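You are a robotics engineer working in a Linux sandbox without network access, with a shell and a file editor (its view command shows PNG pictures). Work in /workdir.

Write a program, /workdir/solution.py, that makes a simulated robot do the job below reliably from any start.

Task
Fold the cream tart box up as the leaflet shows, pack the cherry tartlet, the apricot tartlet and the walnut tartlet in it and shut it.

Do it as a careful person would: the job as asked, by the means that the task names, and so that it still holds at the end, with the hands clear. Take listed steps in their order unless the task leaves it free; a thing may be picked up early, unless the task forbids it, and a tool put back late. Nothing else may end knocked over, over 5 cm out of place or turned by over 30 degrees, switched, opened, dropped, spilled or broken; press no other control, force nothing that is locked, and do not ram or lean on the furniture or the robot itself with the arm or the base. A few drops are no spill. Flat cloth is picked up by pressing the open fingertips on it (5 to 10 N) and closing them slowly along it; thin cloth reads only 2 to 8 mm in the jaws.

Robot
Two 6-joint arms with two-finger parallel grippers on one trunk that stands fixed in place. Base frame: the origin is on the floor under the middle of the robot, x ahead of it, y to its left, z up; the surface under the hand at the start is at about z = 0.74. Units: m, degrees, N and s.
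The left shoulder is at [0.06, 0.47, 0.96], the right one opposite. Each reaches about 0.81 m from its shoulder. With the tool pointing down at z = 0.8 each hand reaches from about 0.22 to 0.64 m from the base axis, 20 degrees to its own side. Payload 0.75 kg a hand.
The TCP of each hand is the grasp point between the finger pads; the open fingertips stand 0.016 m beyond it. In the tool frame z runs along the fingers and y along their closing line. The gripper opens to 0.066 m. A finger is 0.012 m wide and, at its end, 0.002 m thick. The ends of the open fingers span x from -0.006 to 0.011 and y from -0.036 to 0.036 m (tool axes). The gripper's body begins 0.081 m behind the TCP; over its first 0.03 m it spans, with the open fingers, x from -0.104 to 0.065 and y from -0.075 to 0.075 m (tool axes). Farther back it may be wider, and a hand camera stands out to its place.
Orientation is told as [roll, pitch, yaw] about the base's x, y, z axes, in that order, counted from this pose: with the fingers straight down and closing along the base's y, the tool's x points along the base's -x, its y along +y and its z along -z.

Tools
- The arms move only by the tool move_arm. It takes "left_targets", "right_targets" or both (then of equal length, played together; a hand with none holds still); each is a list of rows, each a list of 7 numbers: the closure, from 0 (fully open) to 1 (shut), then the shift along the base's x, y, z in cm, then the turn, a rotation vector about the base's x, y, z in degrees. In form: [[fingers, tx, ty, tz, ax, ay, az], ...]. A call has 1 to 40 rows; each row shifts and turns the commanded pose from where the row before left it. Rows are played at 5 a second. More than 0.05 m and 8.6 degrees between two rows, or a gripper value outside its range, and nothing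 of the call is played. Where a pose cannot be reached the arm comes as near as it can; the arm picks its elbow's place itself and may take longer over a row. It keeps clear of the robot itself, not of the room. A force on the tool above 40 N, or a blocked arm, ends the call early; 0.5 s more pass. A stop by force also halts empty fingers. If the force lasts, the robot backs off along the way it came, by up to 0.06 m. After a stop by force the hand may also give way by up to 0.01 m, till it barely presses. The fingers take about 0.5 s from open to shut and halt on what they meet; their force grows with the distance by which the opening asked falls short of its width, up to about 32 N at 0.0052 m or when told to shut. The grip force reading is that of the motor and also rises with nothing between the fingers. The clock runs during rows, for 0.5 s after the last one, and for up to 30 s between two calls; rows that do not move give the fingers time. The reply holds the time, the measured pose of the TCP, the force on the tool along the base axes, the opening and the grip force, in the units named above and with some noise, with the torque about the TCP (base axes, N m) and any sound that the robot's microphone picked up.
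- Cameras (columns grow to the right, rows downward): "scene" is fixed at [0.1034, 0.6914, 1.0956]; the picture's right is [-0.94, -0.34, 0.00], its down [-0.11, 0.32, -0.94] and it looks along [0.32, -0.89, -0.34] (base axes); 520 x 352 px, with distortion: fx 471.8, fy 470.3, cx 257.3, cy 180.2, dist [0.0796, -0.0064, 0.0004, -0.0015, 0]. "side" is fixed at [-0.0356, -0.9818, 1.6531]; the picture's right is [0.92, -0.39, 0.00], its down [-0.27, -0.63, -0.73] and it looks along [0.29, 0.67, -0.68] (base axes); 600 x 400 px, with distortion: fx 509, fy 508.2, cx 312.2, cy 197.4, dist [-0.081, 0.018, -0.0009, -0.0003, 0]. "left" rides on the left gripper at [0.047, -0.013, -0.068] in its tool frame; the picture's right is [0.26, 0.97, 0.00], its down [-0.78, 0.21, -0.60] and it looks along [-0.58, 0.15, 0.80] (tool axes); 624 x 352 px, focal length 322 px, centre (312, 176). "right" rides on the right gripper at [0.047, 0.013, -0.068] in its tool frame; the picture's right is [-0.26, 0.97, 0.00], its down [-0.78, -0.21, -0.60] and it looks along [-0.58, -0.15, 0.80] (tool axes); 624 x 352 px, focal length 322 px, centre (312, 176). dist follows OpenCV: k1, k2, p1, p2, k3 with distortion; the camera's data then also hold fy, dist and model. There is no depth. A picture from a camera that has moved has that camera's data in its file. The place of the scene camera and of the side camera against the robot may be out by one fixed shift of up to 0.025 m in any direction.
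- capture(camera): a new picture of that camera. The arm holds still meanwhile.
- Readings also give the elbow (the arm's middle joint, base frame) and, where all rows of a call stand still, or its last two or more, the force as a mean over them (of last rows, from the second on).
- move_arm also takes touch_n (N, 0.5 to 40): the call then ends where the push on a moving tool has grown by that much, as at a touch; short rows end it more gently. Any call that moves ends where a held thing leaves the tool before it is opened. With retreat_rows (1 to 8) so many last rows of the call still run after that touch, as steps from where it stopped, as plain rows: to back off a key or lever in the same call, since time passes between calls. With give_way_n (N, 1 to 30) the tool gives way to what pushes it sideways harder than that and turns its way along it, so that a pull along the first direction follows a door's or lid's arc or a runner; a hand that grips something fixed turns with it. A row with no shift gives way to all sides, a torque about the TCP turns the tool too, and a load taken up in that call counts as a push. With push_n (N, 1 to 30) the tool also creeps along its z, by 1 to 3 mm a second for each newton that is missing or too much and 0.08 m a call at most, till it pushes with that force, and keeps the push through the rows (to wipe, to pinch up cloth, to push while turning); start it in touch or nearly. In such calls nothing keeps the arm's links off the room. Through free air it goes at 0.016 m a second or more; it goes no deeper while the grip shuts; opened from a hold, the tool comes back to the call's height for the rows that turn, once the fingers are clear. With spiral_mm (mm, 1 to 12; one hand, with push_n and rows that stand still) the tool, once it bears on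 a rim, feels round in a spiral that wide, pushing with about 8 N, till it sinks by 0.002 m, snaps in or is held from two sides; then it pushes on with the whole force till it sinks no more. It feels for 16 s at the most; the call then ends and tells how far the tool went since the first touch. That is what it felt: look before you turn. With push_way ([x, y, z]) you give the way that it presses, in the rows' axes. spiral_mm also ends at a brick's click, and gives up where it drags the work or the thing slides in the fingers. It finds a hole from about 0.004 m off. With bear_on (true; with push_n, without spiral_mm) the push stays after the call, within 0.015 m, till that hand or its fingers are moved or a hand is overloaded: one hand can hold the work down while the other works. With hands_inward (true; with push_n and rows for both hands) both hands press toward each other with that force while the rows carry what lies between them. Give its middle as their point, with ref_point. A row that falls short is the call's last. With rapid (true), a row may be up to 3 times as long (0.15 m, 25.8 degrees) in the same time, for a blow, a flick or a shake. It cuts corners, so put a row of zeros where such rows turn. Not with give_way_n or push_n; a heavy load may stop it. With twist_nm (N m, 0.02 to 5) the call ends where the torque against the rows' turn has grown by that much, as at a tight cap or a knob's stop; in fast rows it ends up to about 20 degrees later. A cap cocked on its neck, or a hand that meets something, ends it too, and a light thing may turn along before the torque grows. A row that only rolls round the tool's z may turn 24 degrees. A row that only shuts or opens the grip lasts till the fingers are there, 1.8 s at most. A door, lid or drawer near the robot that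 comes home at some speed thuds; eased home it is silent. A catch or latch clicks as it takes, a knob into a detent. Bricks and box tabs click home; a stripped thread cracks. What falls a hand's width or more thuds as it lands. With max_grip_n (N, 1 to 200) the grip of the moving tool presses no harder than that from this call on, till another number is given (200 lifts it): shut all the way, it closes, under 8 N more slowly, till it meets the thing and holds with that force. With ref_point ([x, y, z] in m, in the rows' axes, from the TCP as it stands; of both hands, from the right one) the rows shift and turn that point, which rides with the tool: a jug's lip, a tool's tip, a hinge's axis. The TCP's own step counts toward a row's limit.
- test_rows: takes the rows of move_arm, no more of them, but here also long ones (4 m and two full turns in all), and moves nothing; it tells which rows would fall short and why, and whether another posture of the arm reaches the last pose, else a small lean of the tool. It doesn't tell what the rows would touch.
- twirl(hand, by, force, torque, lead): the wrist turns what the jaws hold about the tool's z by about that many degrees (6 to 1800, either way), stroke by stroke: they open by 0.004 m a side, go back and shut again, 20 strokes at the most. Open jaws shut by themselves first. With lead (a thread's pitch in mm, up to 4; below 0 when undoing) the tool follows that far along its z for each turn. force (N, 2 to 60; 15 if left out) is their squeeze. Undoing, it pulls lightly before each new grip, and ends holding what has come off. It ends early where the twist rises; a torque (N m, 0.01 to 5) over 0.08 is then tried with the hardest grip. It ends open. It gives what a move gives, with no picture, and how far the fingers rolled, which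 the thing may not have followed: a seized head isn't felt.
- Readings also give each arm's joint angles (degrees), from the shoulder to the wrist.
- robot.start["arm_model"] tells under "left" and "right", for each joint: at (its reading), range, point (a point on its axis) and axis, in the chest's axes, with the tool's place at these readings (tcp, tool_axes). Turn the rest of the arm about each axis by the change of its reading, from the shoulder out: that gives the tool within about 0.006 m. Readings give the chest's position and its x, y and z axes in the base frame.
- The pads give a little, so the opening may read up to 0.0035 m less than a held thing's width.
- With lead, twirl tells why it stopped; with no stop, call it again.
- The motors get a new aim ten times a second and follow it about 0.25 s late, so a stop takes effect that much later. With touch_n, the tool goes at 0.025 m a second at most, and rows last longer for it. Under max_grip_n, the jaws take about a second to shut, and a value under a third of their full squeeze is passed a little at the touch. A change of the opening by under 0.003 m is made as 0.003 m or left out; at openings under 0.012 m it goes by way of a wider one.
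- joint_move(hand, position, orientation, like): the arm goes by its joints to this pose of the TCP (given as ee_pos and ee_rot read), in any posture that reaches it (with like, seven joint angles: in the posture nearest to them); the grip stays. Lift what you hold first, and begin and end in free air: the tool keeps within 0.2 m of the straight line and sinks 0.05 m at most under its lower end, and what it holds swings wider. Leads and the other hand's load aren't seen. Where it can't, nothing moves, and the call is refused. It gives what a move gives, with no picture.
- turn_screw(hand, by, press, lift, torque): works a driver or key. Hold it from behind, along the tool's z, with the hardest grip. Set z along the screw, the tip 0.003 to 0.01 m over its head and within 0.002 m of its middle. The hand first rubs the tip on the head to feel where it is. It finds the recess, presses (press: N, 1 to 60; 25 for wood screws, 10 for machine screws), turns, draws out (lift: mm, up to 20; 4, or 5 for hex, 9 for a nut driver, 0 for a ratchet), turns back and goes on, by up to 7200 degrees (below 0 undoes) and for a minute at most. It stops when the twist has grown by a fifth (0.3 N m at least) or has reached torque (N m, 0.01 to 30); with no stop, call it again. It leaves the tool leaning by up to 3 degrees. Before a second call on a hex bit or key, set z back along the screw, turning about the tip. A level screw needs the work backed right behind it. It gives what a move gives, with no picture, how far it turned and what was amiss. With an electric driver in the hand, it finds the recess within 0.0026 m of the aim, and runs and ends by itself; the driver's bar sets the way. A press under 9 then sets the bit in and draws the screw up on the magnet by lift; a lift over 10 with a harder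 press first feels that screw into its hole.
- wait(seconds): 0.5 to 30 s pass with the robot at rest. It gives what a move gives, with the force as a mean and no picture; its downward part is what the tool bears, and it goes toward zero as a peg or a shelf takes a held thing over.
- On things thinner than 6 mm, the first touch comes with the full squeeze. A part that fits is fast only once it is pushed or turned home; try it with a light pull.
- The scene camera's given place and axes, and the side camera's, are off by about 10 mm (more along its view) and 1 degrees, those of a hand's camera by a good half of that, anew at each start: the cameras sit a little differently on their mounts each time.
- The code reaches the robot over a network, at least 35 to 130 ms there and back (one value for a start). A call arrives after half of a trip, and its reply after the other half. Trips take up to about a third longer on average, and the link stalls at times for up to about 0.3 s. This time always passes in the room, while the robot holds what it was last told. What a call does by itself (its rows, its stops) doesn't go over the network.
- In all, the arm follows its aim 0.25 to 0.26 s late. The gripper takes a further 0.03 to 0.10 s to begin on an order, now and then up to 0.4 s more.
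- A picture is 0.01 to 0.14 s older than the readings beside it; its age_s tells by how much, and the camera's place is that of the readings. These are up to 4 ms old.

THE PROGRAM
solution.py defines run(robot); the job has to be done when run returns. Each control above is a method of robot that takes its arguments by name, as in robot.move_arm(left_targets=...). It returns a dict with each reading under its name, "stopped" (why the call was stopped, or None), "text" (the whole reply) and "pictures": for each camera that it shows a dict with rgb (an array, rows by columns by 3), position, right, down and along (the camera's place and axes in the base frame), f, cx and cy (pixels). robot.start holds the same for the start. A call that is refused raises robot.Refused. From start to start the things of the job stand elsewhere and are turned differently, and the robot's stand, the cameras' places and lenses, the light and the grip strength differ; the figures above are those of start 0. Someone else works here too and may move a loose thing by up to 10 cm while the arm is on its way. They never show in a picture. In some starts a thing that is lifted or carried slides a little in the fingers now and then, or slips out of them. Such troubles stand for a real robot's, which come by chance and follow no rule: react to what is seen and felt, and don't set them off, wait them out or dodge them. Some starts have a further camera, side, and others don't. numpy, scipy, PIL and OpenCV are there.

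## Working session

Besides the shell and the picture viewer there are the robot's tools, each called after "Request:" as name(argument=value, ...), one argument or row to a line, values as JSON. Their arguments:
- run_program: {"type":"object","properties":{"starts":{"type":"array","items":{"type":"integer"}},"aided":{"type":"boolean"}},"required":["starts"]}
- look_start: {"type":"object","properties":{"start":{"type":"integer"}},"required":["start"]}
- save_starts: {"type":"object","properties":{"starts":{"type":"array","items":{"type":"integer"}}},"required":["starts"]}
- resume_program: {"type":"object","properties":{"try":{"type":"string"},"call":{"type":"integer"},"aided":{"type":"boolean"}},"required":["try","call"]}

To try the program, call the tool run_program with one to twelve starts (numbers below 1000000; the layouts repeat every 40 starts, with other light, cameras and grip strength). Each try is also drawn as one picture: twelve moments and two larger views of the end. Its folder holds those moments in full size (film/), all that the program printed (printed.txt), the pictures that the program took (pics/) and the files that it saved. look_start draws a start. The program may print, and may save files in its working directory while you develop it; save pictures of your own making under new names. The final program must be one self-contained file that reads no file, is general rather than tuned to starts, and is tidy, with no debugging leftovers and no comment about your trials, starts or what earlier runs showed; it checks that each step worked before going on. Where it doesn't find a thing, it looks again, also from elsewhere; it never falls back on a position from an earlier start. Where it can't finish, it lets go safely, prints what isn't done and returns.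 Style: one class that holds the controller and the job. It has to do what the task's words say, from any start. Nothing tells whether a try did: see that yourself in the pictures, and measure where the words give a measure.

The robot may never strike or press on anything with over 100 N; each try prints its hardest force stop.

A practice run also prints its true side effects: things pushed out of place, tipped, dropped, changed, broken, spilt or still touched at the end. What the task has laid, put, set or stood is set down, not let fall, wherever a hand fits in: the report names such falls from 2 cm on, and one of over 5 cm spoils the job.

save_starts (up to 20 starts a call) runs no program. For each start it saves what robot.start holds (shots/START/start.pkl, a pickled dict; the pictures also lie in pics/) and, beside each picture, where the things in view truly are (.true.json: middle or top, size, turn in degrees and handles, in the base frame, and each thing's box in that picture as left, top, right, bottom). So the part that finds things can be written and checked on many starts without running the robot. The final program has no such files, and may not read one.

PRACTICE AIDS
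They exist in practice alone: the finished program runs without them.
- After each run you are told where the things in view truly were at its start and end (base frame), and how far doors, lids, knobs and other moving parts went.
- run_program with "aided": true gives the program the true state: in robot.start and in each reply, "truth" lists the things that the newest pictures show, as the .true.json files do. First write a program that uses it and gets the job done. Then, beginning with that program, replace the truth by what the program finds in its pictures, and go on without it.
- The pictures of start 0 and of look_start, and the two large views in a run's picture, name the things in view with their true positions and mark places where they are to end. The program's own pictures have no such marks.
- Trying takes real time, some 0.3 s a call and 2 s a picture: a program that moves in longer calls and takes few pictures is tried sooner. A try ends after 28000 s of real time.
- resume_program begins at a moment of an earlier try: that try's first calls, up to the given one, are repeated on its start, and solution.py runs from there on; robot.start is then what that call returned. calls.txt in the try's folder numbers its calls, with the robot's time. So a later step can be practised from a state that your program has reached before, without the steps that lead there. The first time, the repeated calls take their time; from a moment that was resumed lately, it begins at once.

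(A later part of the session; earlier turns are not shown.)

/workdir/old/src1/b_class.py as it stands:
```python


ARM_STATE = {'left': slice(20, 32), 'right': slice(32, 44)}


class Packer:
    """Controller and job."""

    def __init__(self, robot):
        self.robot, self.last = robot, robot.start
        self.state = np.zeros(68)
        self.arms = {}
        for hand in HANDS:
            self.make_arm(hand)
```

```bash
cd /workdir && cat > dev/keep.sh <<'E'
for r in /workdir/runs/$1_*; do mkdir -p /workdir/data/$(basename $r); cp $r/*.pkl $r/*.txt /workdir/data/$(basename $r)/; done
E
sh dev/keep.sh 071; cat > dev/l.sh <<'E'
# l.sh RUN START FROM TO
awk -v a=$3 -v b=$4 '{n=$1; if($1=="!") n=$2; if(n+0>0) c=n+0; if(c>=a && c<=b) print}' /workdir/runs/$1_start$2/full.txt | grep -v ' travel ' | cut -c1-170
E
sh dev/l.sh 071 26 160 196; echo; sh dev/l.sh 071 8 164 182;echo;  sh dev/l.sh 071 8 238 254
```

```text
160 roll_fron l [5 109 23] e [5 0 0] F [-3 6 6] g 65.8 | [0 -2 -1]  
161 roll_fron l [2 86 65] e [2 0 -2] F [-3 7 1] g 66.1 | [0 -2 -1]  FW=71
162 roll_fron r [0 -46 3] e [1 -2 -1] F [4 1 4] g 0.0 | [0 -3 -1]  
163 roll_fron l [9 159 67] e [-2 -3 0] F [4 -3 -4] g 66.1 | [15 58 -1]  FW=59
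163 roll_fron r [16 24 3] e [5 -6 -1] F [-3 -9 13] g 0.0 | [15 58 -1]  
164 roll_fron r [0 -45 2] e [0 -1 -2] F [-4 -1 18] g 0.0 | [-1 -12 -1]  FW=74
164 roll_fron l [-1 77 71] e [-1 -4 3] F [-5 7 3] g 66.1 | [-1 -12 -1]  
165 LOOK l BAD 3/57 [1.4 12.3 0.8] FW+2~8 WT-28~3 IW+28~3
166 roll_fron l [-1 74 72] e [-1 -4 2] F [-3 6 2] g 66.1 | [-1 -12 -1]  FW=78
167 roll_fron l [0 74 58] e [0 -4 4] F [-2 6 4] g 58.4 | [-1 -12 -1]  WT=60
168 roll_fron l [0 70 48] e [0 -4 4] F [-3 6 6] g 61.9 | [-1 -12 -1]  FW=75 WT=75 IW=5 ffe=89 nfe=88
169 roll_fron l [1 67 36] e [1 -6 5] F [-4 2 7] g 59.8 | [-1 -12 -1]  FW=78 WT=86 IW=9 fs=86 ffe=98 ns=86 nfe=97
170 roll_fron l [1 68 31] e [1 -4 6] F [-4 9 14] g 56.7 | [-1 -12 -1]  FW=74 WT=92 IW=15 fs=90 ffe=95 ns=90 nfe=93
171 roll_fron l [1 67 28] e [1 -8 8] F [-3 5 12] g 48.3 | [-1 -12 -1]  FW=77 WT=74 IW=43 nfe=95
172 roll_fron l [1 68 27] e [1 -10 8] F [-1 2 8] g 37.4 | [-1 -12 -1]  FW=83 WT=42 IW=88 fs=92 ns=88 nfe=89
  ! 173 stopped in row 4 (left hand): the held thing left the tool; the commanded pose is now the   
175 roll_fron l [0 74 20] e [0 -8 3] F [5 -8 -2] g 22.4 | [-1 -11 -1]  FW=88 WT=70 IW=90 fs=88 ffe=89
176 roll_fron l [-3 79 24] e [-3 -8 7] F [-3 2 -3] g 11.5 | [-3 -10 0] 1 IW=103
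177 roll_fron l [-1 79 31] e [-1 -6 10] F [-4 7 -4] g 9.1 | [-2 -9 0] 3 IW=109 BW=3
178 roll_fron l [-4 85 21] e [-4 -4 1] F [4 -14 8] g 8.4 | [-4 -5 0]  FW=90 WT=72 BW=0
179 roll_fron l [3 87 22] e [3 -1 3] F [-1 2 -1] g 30.4 | [-4 -5 0]  WT=77 IW=102
180 roll_fron l [3 82 85] e [3 -5 13] F [0 0 -3] g 30.4 | [-4 -5 0]  
181 roll_fron l [0 90 56] e [0 3 -3] F [-2 3 2] g 0.0 | [-4 -5 0]  
182 settle l [0 86 61] e [0 -1 2] F [1 -1 -4] g 0.0 | [-4 -5 0]  
183 settle l [0 86 62] e [0 -1 2] F [-3 4 1] g 0.0 | [-4 -5 0]  
184 settle l [1 86 62] e [1 -1 2] F [-3 5 1] g 0.0 | [-4 -5 0]  
185 roll_fron l [1 88 52] e [1 1 -1] F [-1 2 3] g 0.0 | [-4 -5 0]  
186 roll_fron l [-2 91 51] e [-2 4 -3] F [-1 2 2] g 0.0 | [-4 -5 0]  
187 roll_fron l [-2 98 39] e [-2 11 -15] F [0 -1 2] g 0.0 | [-4 -5 0]  
188 roll_fron l [-5 106 26] e [-5 19 -27] F [0 -1 2] g 0.0 | [-4 -5 0]  
189 roll_fron l [3 84 70] e [3 -2 0] F [1 0 -3] g 0.0 | [-3 -6 0]  
190 roll_fron l [45 89 58] e [0 2 -2] F [0 1 2] g 0.0 | [-3 -6 0]  
191 settle l [44 85 60] e [-1 -1 0] F [-4 7 0] g 0.0 | [-3 -6 0]  
192 settle l [43 88 57] e [-2 2 -2] F [0 -2 2] g 0.0 | [-3 -6 0]  
193 settle l [46 86 60] e [1 -1 0] F [-4 6 1] g 0.0 | [-3 -6 0]  
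194 roll_fron l [44 89 51] e [-1 2 -2] F [-3 2 5] g 0.0 | [-3 -6 0]  
195 roll_fron l [45 90 50] e [0 3 -4] F [-4 4 14] g 0.0 | [-3 -6 0]  
196 roll_fron l [44 90 49] e [-1 4 -4] F [3 -8 13] g 0.0 | [-3 -6 0]  WT=79 IW=100

164 roll_fron l [3 72 27] e [3 -2 7] F [-3 9 14] g 48.1 | [7 1 -1]  WT=83 IW=25 ffe=105 nfe=103
  ! 165 stopped in row 4 (left hand): the held thing left the tool; the commanded pose is now the   
167 roll_fron l [4 75 23] e [4 -2 5] F [-1 3 0] g 35.3 | [7 1 0]  FW=88 WT=93 IW=39 fs=89 ffe=90 ns=89 nfe=90
  ! 168 stopped in row 3 (left hand): the held thing left the tool; the commanded pose is now the   
170 roll_fron l [3 79 26] e [3 -4 9] F [-3 7 0] g 21.3 | [7 -1 0] 1 WT=97 IW=59
171 roll_fron l [2 78 29] e [2 -8 12] F [-3 5 1] g 16.5 | [7 -3 1] 1 WT=94 IW=67
172 roll_fron l [3 77 36] e [3 -8 15] F [-5 8 0] g 16.5 | [7 -3 1] 3 BW=3
173 roll_fron l [3 77 43] e [3 -8 17] F [-3 6 -6] g 15.8 | [8 -2 0] 5 WT=89 IW=74 BW=5
174 roll_fron l [4 78 45] e [4 -8 14] F [1 -5 -5] g 15.4 | [8 -1 0] 6 WT=87 IW=77
175 roll_fron l [4 78 45] e [4 -7 9] F [1 -4 -8] g 15.0 | [8 -1 0] 6 IW=79
176 roll_fron l [6 71 30] e [6 -8 17] F [-1 0 4] g 27.7 | [10 -8 0]  WT=81 IW=63 BW=-0
177 roll_fron l [3 81 28] e [3 -7 16] F [4 -8 -1] g 13.9 | [7 -3 0]  IW=85
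178 roll_fron l [4 78 40] e [4 -7 19] F [-3 8 1] g 13.5 | [8 -3 0] 4 IW=87 BW=3
179 roll_fron l [4 78 43] e [4 -7 17] F [-1 1 -4] g 12.9 | [8 -3 0] 4 WT=79 IW=90
180 roll_fron l [5 78 46] e [5 -7 15] F [1 -2 -6] g 12.3 | [8 -2 0] 5 WT=76 IW=94 BW=5
181 roll_fron l [4 79 48] e [4 -6 12] F [1 -1 -8] g 11.6 | [7 -2 0] 6 WT=74 IW=98
182 roll_fron l [8 66 39] e [8 -13 26] F [-2 2 10] g 28.5 | [8 -18 0]  FW=83 WT=55 IW=79 BW=0

  ! 238 stopped in row 4 (left hand): the held thing left the tool; the commanded pose is now the   
240 roll_fron l [0 81 22] e [0 -2 5] F [-4 7 0] g 23.0 | [3 1 0]  FW=88 WT=70 IW=86
241 roll_fron l [1 82 25] e [1 -4 8] F [-4 7 0] g 12.7 | [4 0 0] 1 WT=74 IW=98
242 roll_fron l [2 82 33] e [2 -3 12] F [-5 11 -2] g 12.5 | [5 0 0] 4 BW=4
243 roll_fron l [4 83 37] e [4 -2 11] F [0 2 -7] g 9.1 | [6 0 -1] 5 FW=90 WT=70 IW=109
244 roll_fron l [-1 88 23] e [-1 -1 4] F [4 -8 11] g 8.2 | [2 3 0]  WT=72 BW=-0
245 roll_fron l [2 86 19] e [2 -2 0] F [-1 1 -2] g 30.2 | [2 4 0]  WT=74 IW=105
246 roll_fron l [5 80 85] e [5 -8 14] F [1 1 -3] g 30.2 | [2 4 0]  
247 roll_fron l [-2 89 59] e [-2 2 -1] F [1 -1 1] g 0.0 | [2 4 0]  
248 settle l [-1 87 60] e [-1 0 1] F [-4 6 1] g 0.0 | [2 4 0]  
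249 settle l [0 86 61] e [0 0 1] F [-4 5 0] g 0.0 | [2 4 0]  WT=76 IW=103
250 settle l [0 86 61] e [0 0 1] F [-4 7 2] g 0.0 | [2 4 0]  
251 roll_fron l [-1 87 54] e [-1 0 0] F [-1 0 5] g 0.0 | [2 4 0]  WT=77 IW=102
  ! 252  click, click 
252 roll_fron l [-1 86 53] e [-1 0 -1] F [-1 0 15] g 0.0 | [2 4 0]  WT=81 IW=98 ffe=91 nfe=91
253 roll_fron l [-1 87 53] e [-1 1 0] F [3 -5 13] g 0.0 | [2 4 0]  
254 roll_fron l [-1 89 53] e [-1 2 -1] F [-1 3 29] g 0.0 | [2 4 0]  WT=83 IW=96
```

```bash
cd /workdir; wc -l src/*; cat src/a_head.py src/b_class.py src/c_arm.py
```

```text
  199 src/a_head.py
   15 src/b_class.py
  186 src/c_arm.py
   74 src/d_box.py
  281 src/e_eyes.py
  190 src/f_moves.py
  455 src/g_job.py
 1400 total
"""Fold the cream tart box as its leaflet shows, pack the three tartlets in it and shut it.

The hand cameras keep one estimate up to date: where the box lies, how far each crease is bent, and how far
each arm's readings are out. Every fold is planned from that estimate, overbent because card springs back,
and looked at again before the next one begins.
"""
import re
from contextlib import suppress
from types import SimpleNamespace

import cv2
import numpy as np
from scipy.spatial.transform import Rotation

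LEFT, RIGHT = HANDS = ('left', 'right')
X, Y, Z = np.eye(3)
MM = 0.001
TABLE = 0.740
CARD = 0.003
SET = 0.59                               # the share of a held bend that the card keeps
EAR_IN = 78                              # degrees
PINCH_AT = {'far': -117, 'near': 112}    # mm along a side where it is started off the table
BEND_AT = {'far': -50, 'near': 20}       # and where it is gripped to be bent
TRIES = 4

JOINTS = [0, 1, 3, 4, 5, 6]              # the third joint reading is a fixed dummy
OPEN = 0.066
TIP = np.array([0.0045, 0.0, 0.016])     # midway between the fingertips, tool axes
HAND = 0.216                             # from the wrist to the fingertips
REACH = 0.58                             # from the shoulder to the wrist
TRUNK = (0.755, 0.785, 0.84), (0.28, 0.25, 0.215)    # at these heights the TCP keeps beyond these x

# How far a joint trails its command: friction (rad), and the parts that grow with the
# gravity torque of one kilogram at the hand (rad per N m); then its stiffness (N m per rad).
FRICTION = np.radians([0.275, 0.06, 0.55, 0.14, 0.177, 0.366])
LOAD_FRICTION = np.radians([0, 0.149, 0, 0, 0, 0])
SAG = np.radians([0, 0.276, 0.139, 0.8, 0.175, 0])
STIFFNESS = np.array([65.0, 265.0, 227.0, 25.0, 45.0, 10.0])

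# The estimate: the box's x, y and yaw; 14 crease angles; for each arm six joint errors, a shift of its base
# and one of its tool; and the shift and turn by which the camera is out in one picture alone.
BOX, CREASES, JITTER = slice(0, 3), slice(3, 17), slice(41, 47)
ARM = {LEFT: slice(17, 29), RIGHT: slice(29, 41)}
ARM_SPREAD = np.array([0.015, 0.008, 0.008, 0.05, 0.035, 0.04] + [0.004] * 3 + [0.001] * 3)
ARM_DRIFT = np.array([0.0002] * 3 + [0.0008] * 3 + [0.0003] * 3 + [0.0] * 3)
JITTER_SPREAD = np.array([0.0006] * 3 + [0.003] * 3)
SURE = 2.9                               # a crease known less well than by so many degrees is searched for

CELL = 0.002                             # the table as a grid
GRID = np.dstack(np.meshgrid(np.arange(0.1, 0.8, CELL), np.arange(-0.7, 0.6, CELL), indexing='ij'))


def unit(vector):
    vector = np.asarray(vector, float)
    return vector / np.maximum(np.linalg.norm(vector, axis=-1, keepdims=True), 1e-12)


def polar(radius, degrees):
    return radius * np.array([np.cos(np.radians(degrees)), np.sin(np.radians(degrees))])


def from_vector(vector):
    return Rotation.from_rotvec(vector).as_matrix()


def to_vector(matrix):
    return Rotation.from_matrix(matrix).as_rotvec()


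def turn(axis, degrees):
    return from_vector(np.radians(degrees) * unit(axis))


def tool_axes(roll_pitch_yaw):
    """The tool's axes (columns) for an orientation as the robot tells it."""
    return Rotation.from_euler('xyz', roll_pitch_yaw, degrees=True).as_matrix() @ np.diag([-1.0, 1.0, -1.0])


def hand_axes(back, facing):
    """Tool axes, given the way from the fingertips to the wrist and the side that the hand camera sees."""
    z = -unit(back)
    x = -unit(facing - z * (z @ facing))
    return np.column_stack([x, np.cross(z, x), z])


def pose(tip, axes, gap=None, force=(0, 0, 0), rows=1):
    """A pose of the fingertips, with the opening to ask for, the force to exert and the fewest rows to take."""
    return SimpleNamespace(tip=np.array(tip, float), axes=axes, gap=gap, force=np.array(force, float), rows=rows)


def shifted(start, shift=0.0, rows=1, force=(0, 0, 0), gap=None):
    return pose(start.tip + shift, start.axes, start.gap if gap is None else gap, force, rows)


def lattice(*ranges):
    """All combinations of the values, one to a row."""
    return np.stack(np.meshgrid(*ranges, indexing='ij'), -1).reshape(-1, len(ranges))


def either_way(reach, step):
    return step * np.arange(-round(reach / step), round(reach / step) + 1)


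def project(camera, points):
    local = (points - camera.place) @ camera.axes
    return camera.centre + camera.focal * local[..., :2] / np.maximum(local[..., 2:], 1e-3)


def sample(image, pixels):
    """The image's values at a table of pixels, with NaN outside it."""
    return cv2.remap(image, np.clip(pixels, -9, 9999).astype(np.float32), None, cv2.INTER_LINEAR, borderValue=np.nan)


def make_panels():
    """The blank in mm: u points away from the robot, v toward the front wall.

    Each panel has its parent, a point of its crease, its way outward from there, and its convex outline."""
    def mirrored(*half):
        return [*half, *[(-u, v) for u, v in half[::-1]]]

    def sided(sign, *outline):
        return [(sign * u, v) for u, v in outline[::sign]]

    panels = {
        'base': (None, (0, 0), (0, 0), mirrored((97.5, -91.6), (97.5, 91.6))),
        'front wall': ('base', (0, 91.6), (0, 1), mirrored((97.7, 91.6), (97.7, 141.6))),
        'wall top': ('front wall', (0, 141.6), (0, 1), mirrored((94.2, 141.6), (94.0, 148.5))),
        'inner wall': ('wall top', (0, 148.5), (0, 1), mirrored((94.0, 148.5), (92.2, 194.9))),
        'back wall': ('base', (0, -91.6), (0, -1), mirrored((97.5, -141.6), (97.5, -91.6))),
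        'lid': ('back wall', (0, -141.6), (0, -1), mirrored((93.3, -314), (93.3, -141.6))),
        'flap': ('lid', (0, -314), (0, -1), mirrored((77, -356.7), (88, -314)))}
    for side, sign in (('far', 1), ('near', -1)):
        panels[side + ' side'] = ('base', (sign * 97.5, 0), (sign, 0), sided(
            sign, (97.5, -88.4), (147.9, -88.4), (147.9, 88.4), (97.5, 88.4)))
        panels[side + ' front ear'] = (side + ' side', (sign * 97.5, 88.2), (0, 1), sided(
            sign, (99.8, 88.2), (146, 88.2), (146, 128.5), (136, 147), (99.8, 147)))
        panels[side + ' back ear'] = (side + ' side', (sign * 97.5, -88.2), (0, -1), sided(
            sign, (100, -145.9), (135.5, -145.9), (146, -126.5), (146, -88.2), (100, -88.2)))
        panels[side + ' wing'] = ('lid', (sign * 93, -141.6), (sign, 0), sided(
            sign, (93, -307.8), (135, -291.5), (135, -193), (122.6, -170.6), (111.5, -157.5), (101, -149.7), (93, -148)))
    return {name: SimpleNamespace(parent=parent, crease=np.array([*crease, 1.5]) * MM, out=np.array([*out, 0.0]),
                                  outline=np.array(outline) * MM, number=number, index=2 + number)
            for number, (name, (parent, crease, out, outline)) in enumerate(panels.items())}


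def make_slabs():
    """The blank as convex slabs (panels, tabs and slots) for casting rays, and points along the slabs' edges."""
    shapes = [(panel.number, panel.outline, True) for panel in PANELS.values()]
    corners = np.array([(1, -1), (1, 1), (-1, 1), (-1, -1)])
    for sign in (1, -1):
        shapes.append((PANELS['inner wall'].number, ((sign * 54.5, 196.4) + corners * (17, 1.5)) * MM, True))
        shapes.append((PANELS['base'].number, ((sign * 53.2, 84.65) + corners * (17.7, 1.95)) * MM, False))
    planes, points = [], []
    for owner, outline, card in shapes:
        top = CARD if card else 1.02 * CARD
        sides = [(*Z, top, card), (*-Z, 0, card)]
        for start, end in zip(outline, np.roll(outline, -1, 0)):
            along, length = unit(end - start), np.linalg.norm(end - start)
            out = np.array([along[1], -along[0]])
            joined = any(cv2.pointPolygonTest(np.float32(other / MM), tuple((start + end) / 2 / MM + out), True) > 0
                         for _, other, _ in shapes)
            sides.append((*out, 0, out @ start, card and joined))
            count = int(length / 0.007)
            points += [(*(start + (k + 0.5) / count * (end - start)), z, *along, 0, owner, joined and card)
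                       for k in range(count) for z in (0, top)]
        planes.append(sides + sides[:1] * (9 - len(sides)))
    planes, points = np.array(planes), np.array(points)
    return (SimpleNamespace(owner=[shape[0] for shape in shapes], normal=planes[..., :3], offset=planes[..., 3],
                            card=planes[..., 4] > 0),
            SimpleNamespace(point=points[:, :3], along=points[:, 3:6], owner=points[:, 6].astype(int),
                            crease=points[:, 7] > 0))


def make_chains():
    """For each panel, the panels whose creases move it."""
    chains = np.eye(len(PANELS), dtype=bool)
    for panel in PANELS.values():
        if panel.parent:
            chains[panel.number] |= chains[PANELS[panel.parent].number]
    return chains


def make_finger_edges():
    """Points on the outline of the open fingers as their camera sees it, and the outline's way there (tool axes)."""
    points, ways = [], []
    for sign in (-1, 1):
        corners = np.array([(15.3, 48.7, -14), (9.1, 36, 16), (9.1, 33, 16), (-0.4, 33, 16.1), (-13.1, 36.5, -18.9)])
        corners = corners * (MM, sign * MM, MM)
        for start, count in ((0, 16), (2, 8), (3, 16)):
            way = corners[start + 1] - corners[start]
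            points += [corners[start] + share * way for share in np.linspace(1 / count, 1 - 1 / count, count)]
            ways += [sign * unit(way)] * count
    return SimpleNamespace(point=np.array(points), along=np.array(ways))


PANELS = make_panels()
SLABS, EDGES = make_slabs()
CHAINS = make_chains()
FINGER_EDGES = make_finger_edges()


class Packer:
    """Controller and job."""

    def __init__(self, robot):
        self.robot, self.last = robot, robot.start
        self.state, spread = np.zeros(JITTER.stop), np.zeros(JITTER.stop)
        spread[CREASES], spread[ARM[LEFT]], spread[ARM[RIGHT]] = 0.002, ARM_SPREAD, ARM_SPREAD
        self.doubt = np.diag(spread ** 2)
        self.arms, self.mounts, self.card_tint = {}, {}, {}
        self.view = self.clearance = None
        self.heard, self.locked, self.packed = '', False, []
        for hand in HANDS:
            self.make_arm(hand)
    # ------------------------------------------------------------------ arms

    def make_arm(self, hand):
        model = self.robot.start['arm_model'][hand]
        chest = np.array(self.last['chest position'])
        arm = SimpleNamespace(
            at=np.radians(model['at'])[JOINTS], limits=np.radians(model['range'])[JOINTS],
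            points=np.array(model['point'])[JOINTS] + chest, axes=unit(np.array(model['axis'])[JOINTS]),
            tcp=np.array(model['tcp']) + chest, tool=from_vector(to_vector(np.array(model['tool_axes']).T)),
            closure=0.0, aim=None)
        arm.cross = np.cross(np.eye(3)[None], arm.axes[:, None])
        self.arms[hand] = arm
        self.anchor(hand, np.zeros(6))

    def forward(self, hand, q):
        """TCP, tool axes, Jacobian and joint places at these joint angles."""
        arm = self.arms[hand]
        angle = (q - arm.at)[:, None, None]
        steps = np.eye(3) + np.sin(angle) * arm.cross + (1 - np.cos(angle)) * arm.cross @ arm.cross
        rotation, shift = np.eye(3), np.zeros(3)
        places, axes = np.zeros((6, 3)), np.zeros((6, 3))
        for j in range(6):
            places[j], axes[j] = rotation @ arm.points[j] + shift, rotation @ arm.axes[j]
            rotation = rotation @ steps[j]
            shift = places[j] - rotation @ arm.points[j]
        tcp = rotation @ arm.tcp + shift
        return tcp, rotation @ arm.tool, np.vstack([np.cross(axes, tcp - places).T, axes.T]), places

    def inverse(self, hand, tcp, axes, q):
        """Joint angles near q for a pose, or None."""
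        limits = self.arms[hand].limits
        weight = np.array([1, 1, 1, 0.2, 0.2, 0.2])
        for _ in range(30):
            at, at_axes, jacobian, _ = self.forward(hand, q)
            error = np.r_[tcp - at, to_vector(axes @ at_axes.T)] * weight
            if np.linalg.norm(error) < 2e-5:
                return q
            jacobian = jacobian * weight[:, None]
            step = np.linalg.solve(jacobian.T @ jacobian + 1e-6 * np.eye(6), jacobian.T @ error)
            q = np.clip(q + step * min(1.0, 0.5 / np.abs(step).max()), limits[:, 0] + 0.05, limits[:, 1] - 0.05)
        return None

    def read_pose(self, hand):
        return np.array(self.last[hand + '_ee_pos']), tool_axes(self.last[hand + '_ee_rot'])

    def joints(self, hand):
        return np.radians(self.last[hand + '_joint angles'])[JOINTS]

    def gap(self, hand):
        return self.last[hand + '_finger_gap']

    def true_pose(self, hand, q=None, errors=None):
        """Where the fingertips truly are at these joint readings, and the tool's axes."""
        errors = self.state[ARM[hand]] if errors is None else errors
        tcp, axes, _, _ = self.forward(hand, (self.joints(hand) if q is None else q) + errors[:6])
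        return tcp + errors[6:9] + axes @ (errors[9:12] + TIP), axes

    def joints_for(self, hand, tip, axes, q):
        """The joint readings that truly put the fingertips at a pose, or None."""
        errors = self.state[ARM[hand]]
        q = self.inverse(hand, tip - errors[6:9] - axes @ (errors[9:12] + TIP), axes, q + errors[:6])
        return None if q is None else q - errors[:6]

    def lead(self, hand, q, going, force=None):
        """How far the joints must be commanded beyond q, going in these directions and exerting this force."""
        tcp, axes, jacobian, places = self.forward(hand, q)
        gravity = 9.81 * np.cross(jacobian[3:].T, tcp - 0.12 * axes[:, 2] - places)[:, 2]
        lead = SAG * gravity + (FRICTION + LOAD_FRICTION * np.abs(gravity)) * going
        if force is not None:
            lead = lead + jacobian.T @ np.r_[force, np.cross(axes @ TIP, force)] / STIFFNESS
        return lead

    def anchor(self, hand, going):
        """Take the commanded pose to be the one that holds the arm where it is."""
        arm, q = self.arms[hand], self.joints(hand)
        arm.command = self.forward(hand, q + self.lead(hand, q, going))[:2]
        arm.going, arm.aim = going, None
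        arm.doubt = np.diag([0.004] * 3 + [0.006] * 3) ** 2

    def learn_command(self, hand, moved):
        """After a move through free air, the joints that moved tell where the command really lies."""
        arm, q = self.arms[hand], self.joints(hand)
        tcp, axes, jacobian, _ = self.forward(hand, q + self.lead(hand, q, arm.going))
        to_joints = np.linalg.pinv(jacobian, 1e-3)[moved]
        surprise = to_joints @ np.r_[tcp - arm.command[0], to_vector(axes @ arm.command[1].T)]
        arm.doubt = arm.doubt + np.diag([0.0005] * 3 + [0.0008] * 3) ** 2
        noise = to_joints @ np.diag([0.0006] * 3 + [0.002] * 3) ** 2 @ to_joints.T + 0.0012 ** 2 * np.eye(len(surprise))
        gain = arm.doubt @ to_joints.T @ np.linalg.inv(to_joints @ arm.doubt @ to_joints.T + noise)
        fix = gain @ surprise
        arm.doubt = arm.doubt - gain @ to_joints @ arm.doubt
        arm.command = arm.command[0] + fix[:3], from_vector(fix[3:]) @ arm.command[1]

    def call(self, name, **arguments):
        reply = getattr(self.robot, name)(**arguments)
        if 'clock' in reply:
            self.last = reply
        self.heard += reply.get('heard') or ''
        return reply

    def plan(self, hand, way, step):
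        """The commanded poses, row by row, for a way of poses, with the lead that the soft joints need."""
        arm = self.arms[hand]
        q = self.joints(hand)
        before = self.here(hand)
        closure, going = arm.closure, arm.going.copy()
        commands, travel, trailing = [], np.zeros(6), np.zeros(6)
        for goal in way:
            swing = to_vector(goal.axes @ before.axes.T)
            count = max(goal.rows, int(np.ceil(max(np.linalg.norm(goal.tip - before.tip) / step,
                                                   np.linalg.norm(swing) / min(4 * step, 0.11)))))
            closure = closure if goal.gap is None else float(np.clip(1 - goal.gap / OPEN, 0, 1))
            for share in np.arange(1, count + 1) / count:
                q_next = self.joints_for(hand, before.tip + share * (goal.tip - before.tip),
                                         from_vector(share * swing) @ before.axes, q)
                if q_next is None:
                    raise RuntimeError('the %s arm cannot reach there' % hand)
                change = q_next - q
                moving = np.abs(change) > np.radians(0.03)
                travel = np.where(moving & (change * going <= 0), -trailing, travel) + np.abs(change)
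                trailing = 0.5 * trailing + np.abs(change)
                going = np.where(moving, np.sign(change), going)
                q = q_next
                force = before.force + share * (goal.force - before.force)
                commands.append((*self.forward(hand, q + self.lead(hand, q, going, force))[:2], closure))
            before = goal
        return SimpleNamespace(commands=commands, going=going, aim=before, moved=travel > np.radians(0.5))

    def send(self, queue, options):
        """Play as much of a queue of commands (for each row, a command for each hand) as one call takes.

        Returns the reply and how many of the commands were played."""
        rows, done = {hand: [] for hand in queue[0]}, []
        for number, commands in enumerate(queue):
            steps = {hand: np.r_[100 * (tcp - self.arms[hand].command[0]),
                                 np.degrees(to_vector(axes @ self.arms[hand].command[1].T))]
                     for hand, (tcp, axes, _) in commands.items()}
            parts = 1 + int(max(max(np.linalg.norm(step[:3]) / 4.9, np.linalg.norm(step[3:]) / 8.5)
                                for step in steps.values()))
            if len(done) + parts > 40:
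                break
            done += [number] * parts
            for hand, (tcp, axes, closure) in commands.items():
                rows[hand] += [[closure, *(steps[hand] / parts).tolist()]] * parts
                self.arms[hand].command, self.arms[hand].closure = (tcp, axes), closure
        reply = self.call('move_arm', **{hand + '_targets': rows[hand] for hand in rows}, **options)
        row = re.search(r'row (\d+)', reply['stopped'] or '')
        return reply, done[min(int(row[1]), len(done)) - 1] if row else done[-1] + 1

    def move(self, ways, step=0.03, hold=0, free=False, **options):
        """Play a way for one hand or for both. `free`: it ends in free air."""
        plans = {hand: self.plan(hand, way, step) for hand, way in ways.items()}
        length = max(len(plan.commands) for plan in plans.values()) + hold
        queue = [{hand: plan.commands[min(row, len(plan.commands) - 1)] for hand, plan in plans.items()}
                 for row in range(length)]
        while queue:
            reply, played = self.send(queue, options)
            queue = queue[played:]
            if reply['stopped']:
                self.recover([hand for hand in HANDS if hand not in plans])
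            if 'out of reach' in reply['text'] or (reply['stopped'] and 'left the tool' not in reply['stopped']):
                for hand in plans:
                    self.arms[hand].aim = None
                    if not reply['stopped']:
                        self.anchor(hand, np.zeros(6))
                raise RuntimeError(reply['stopped'] or 'an arm fell short')
        for hand, plan in plans.items():
            self.arms[hand].going, self.arms[hand].aim = plan.going, plan.aim
            if free and plan.moved.any():
                self.learn_command(hand, plan.moved)

    def recover(self, resting):
        """A stop sets both hands' commands to where the hands are. Give the resting ones theirs back."""
        wanted = {hand: (*self.arms[hand].command, self.arms[hand].closure) for hand in resting}
        for hand in HANDS:
            self.arms[hand].command = self.read_pose(hand)
            self.arms[hand].doubt = np.diag([0.004] * 3 + [0.006] * 3) ** 2
        if wanted:
            self.send([wanted] * 2, {})

    def settle(self, hand, within=0.0012):
        """Trim the hand onto its aim, in free air."""
        aim = self.arms[hand].aim
        for _ in range(3):
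            if aim is None or np.linalg.norm(self.true_pose(hand)[0] - aim.tip) < within:
                break
            self.move({hand: [pose(aim.tip, aim.axes, rows=1)]}, hold=1, free=True)
```

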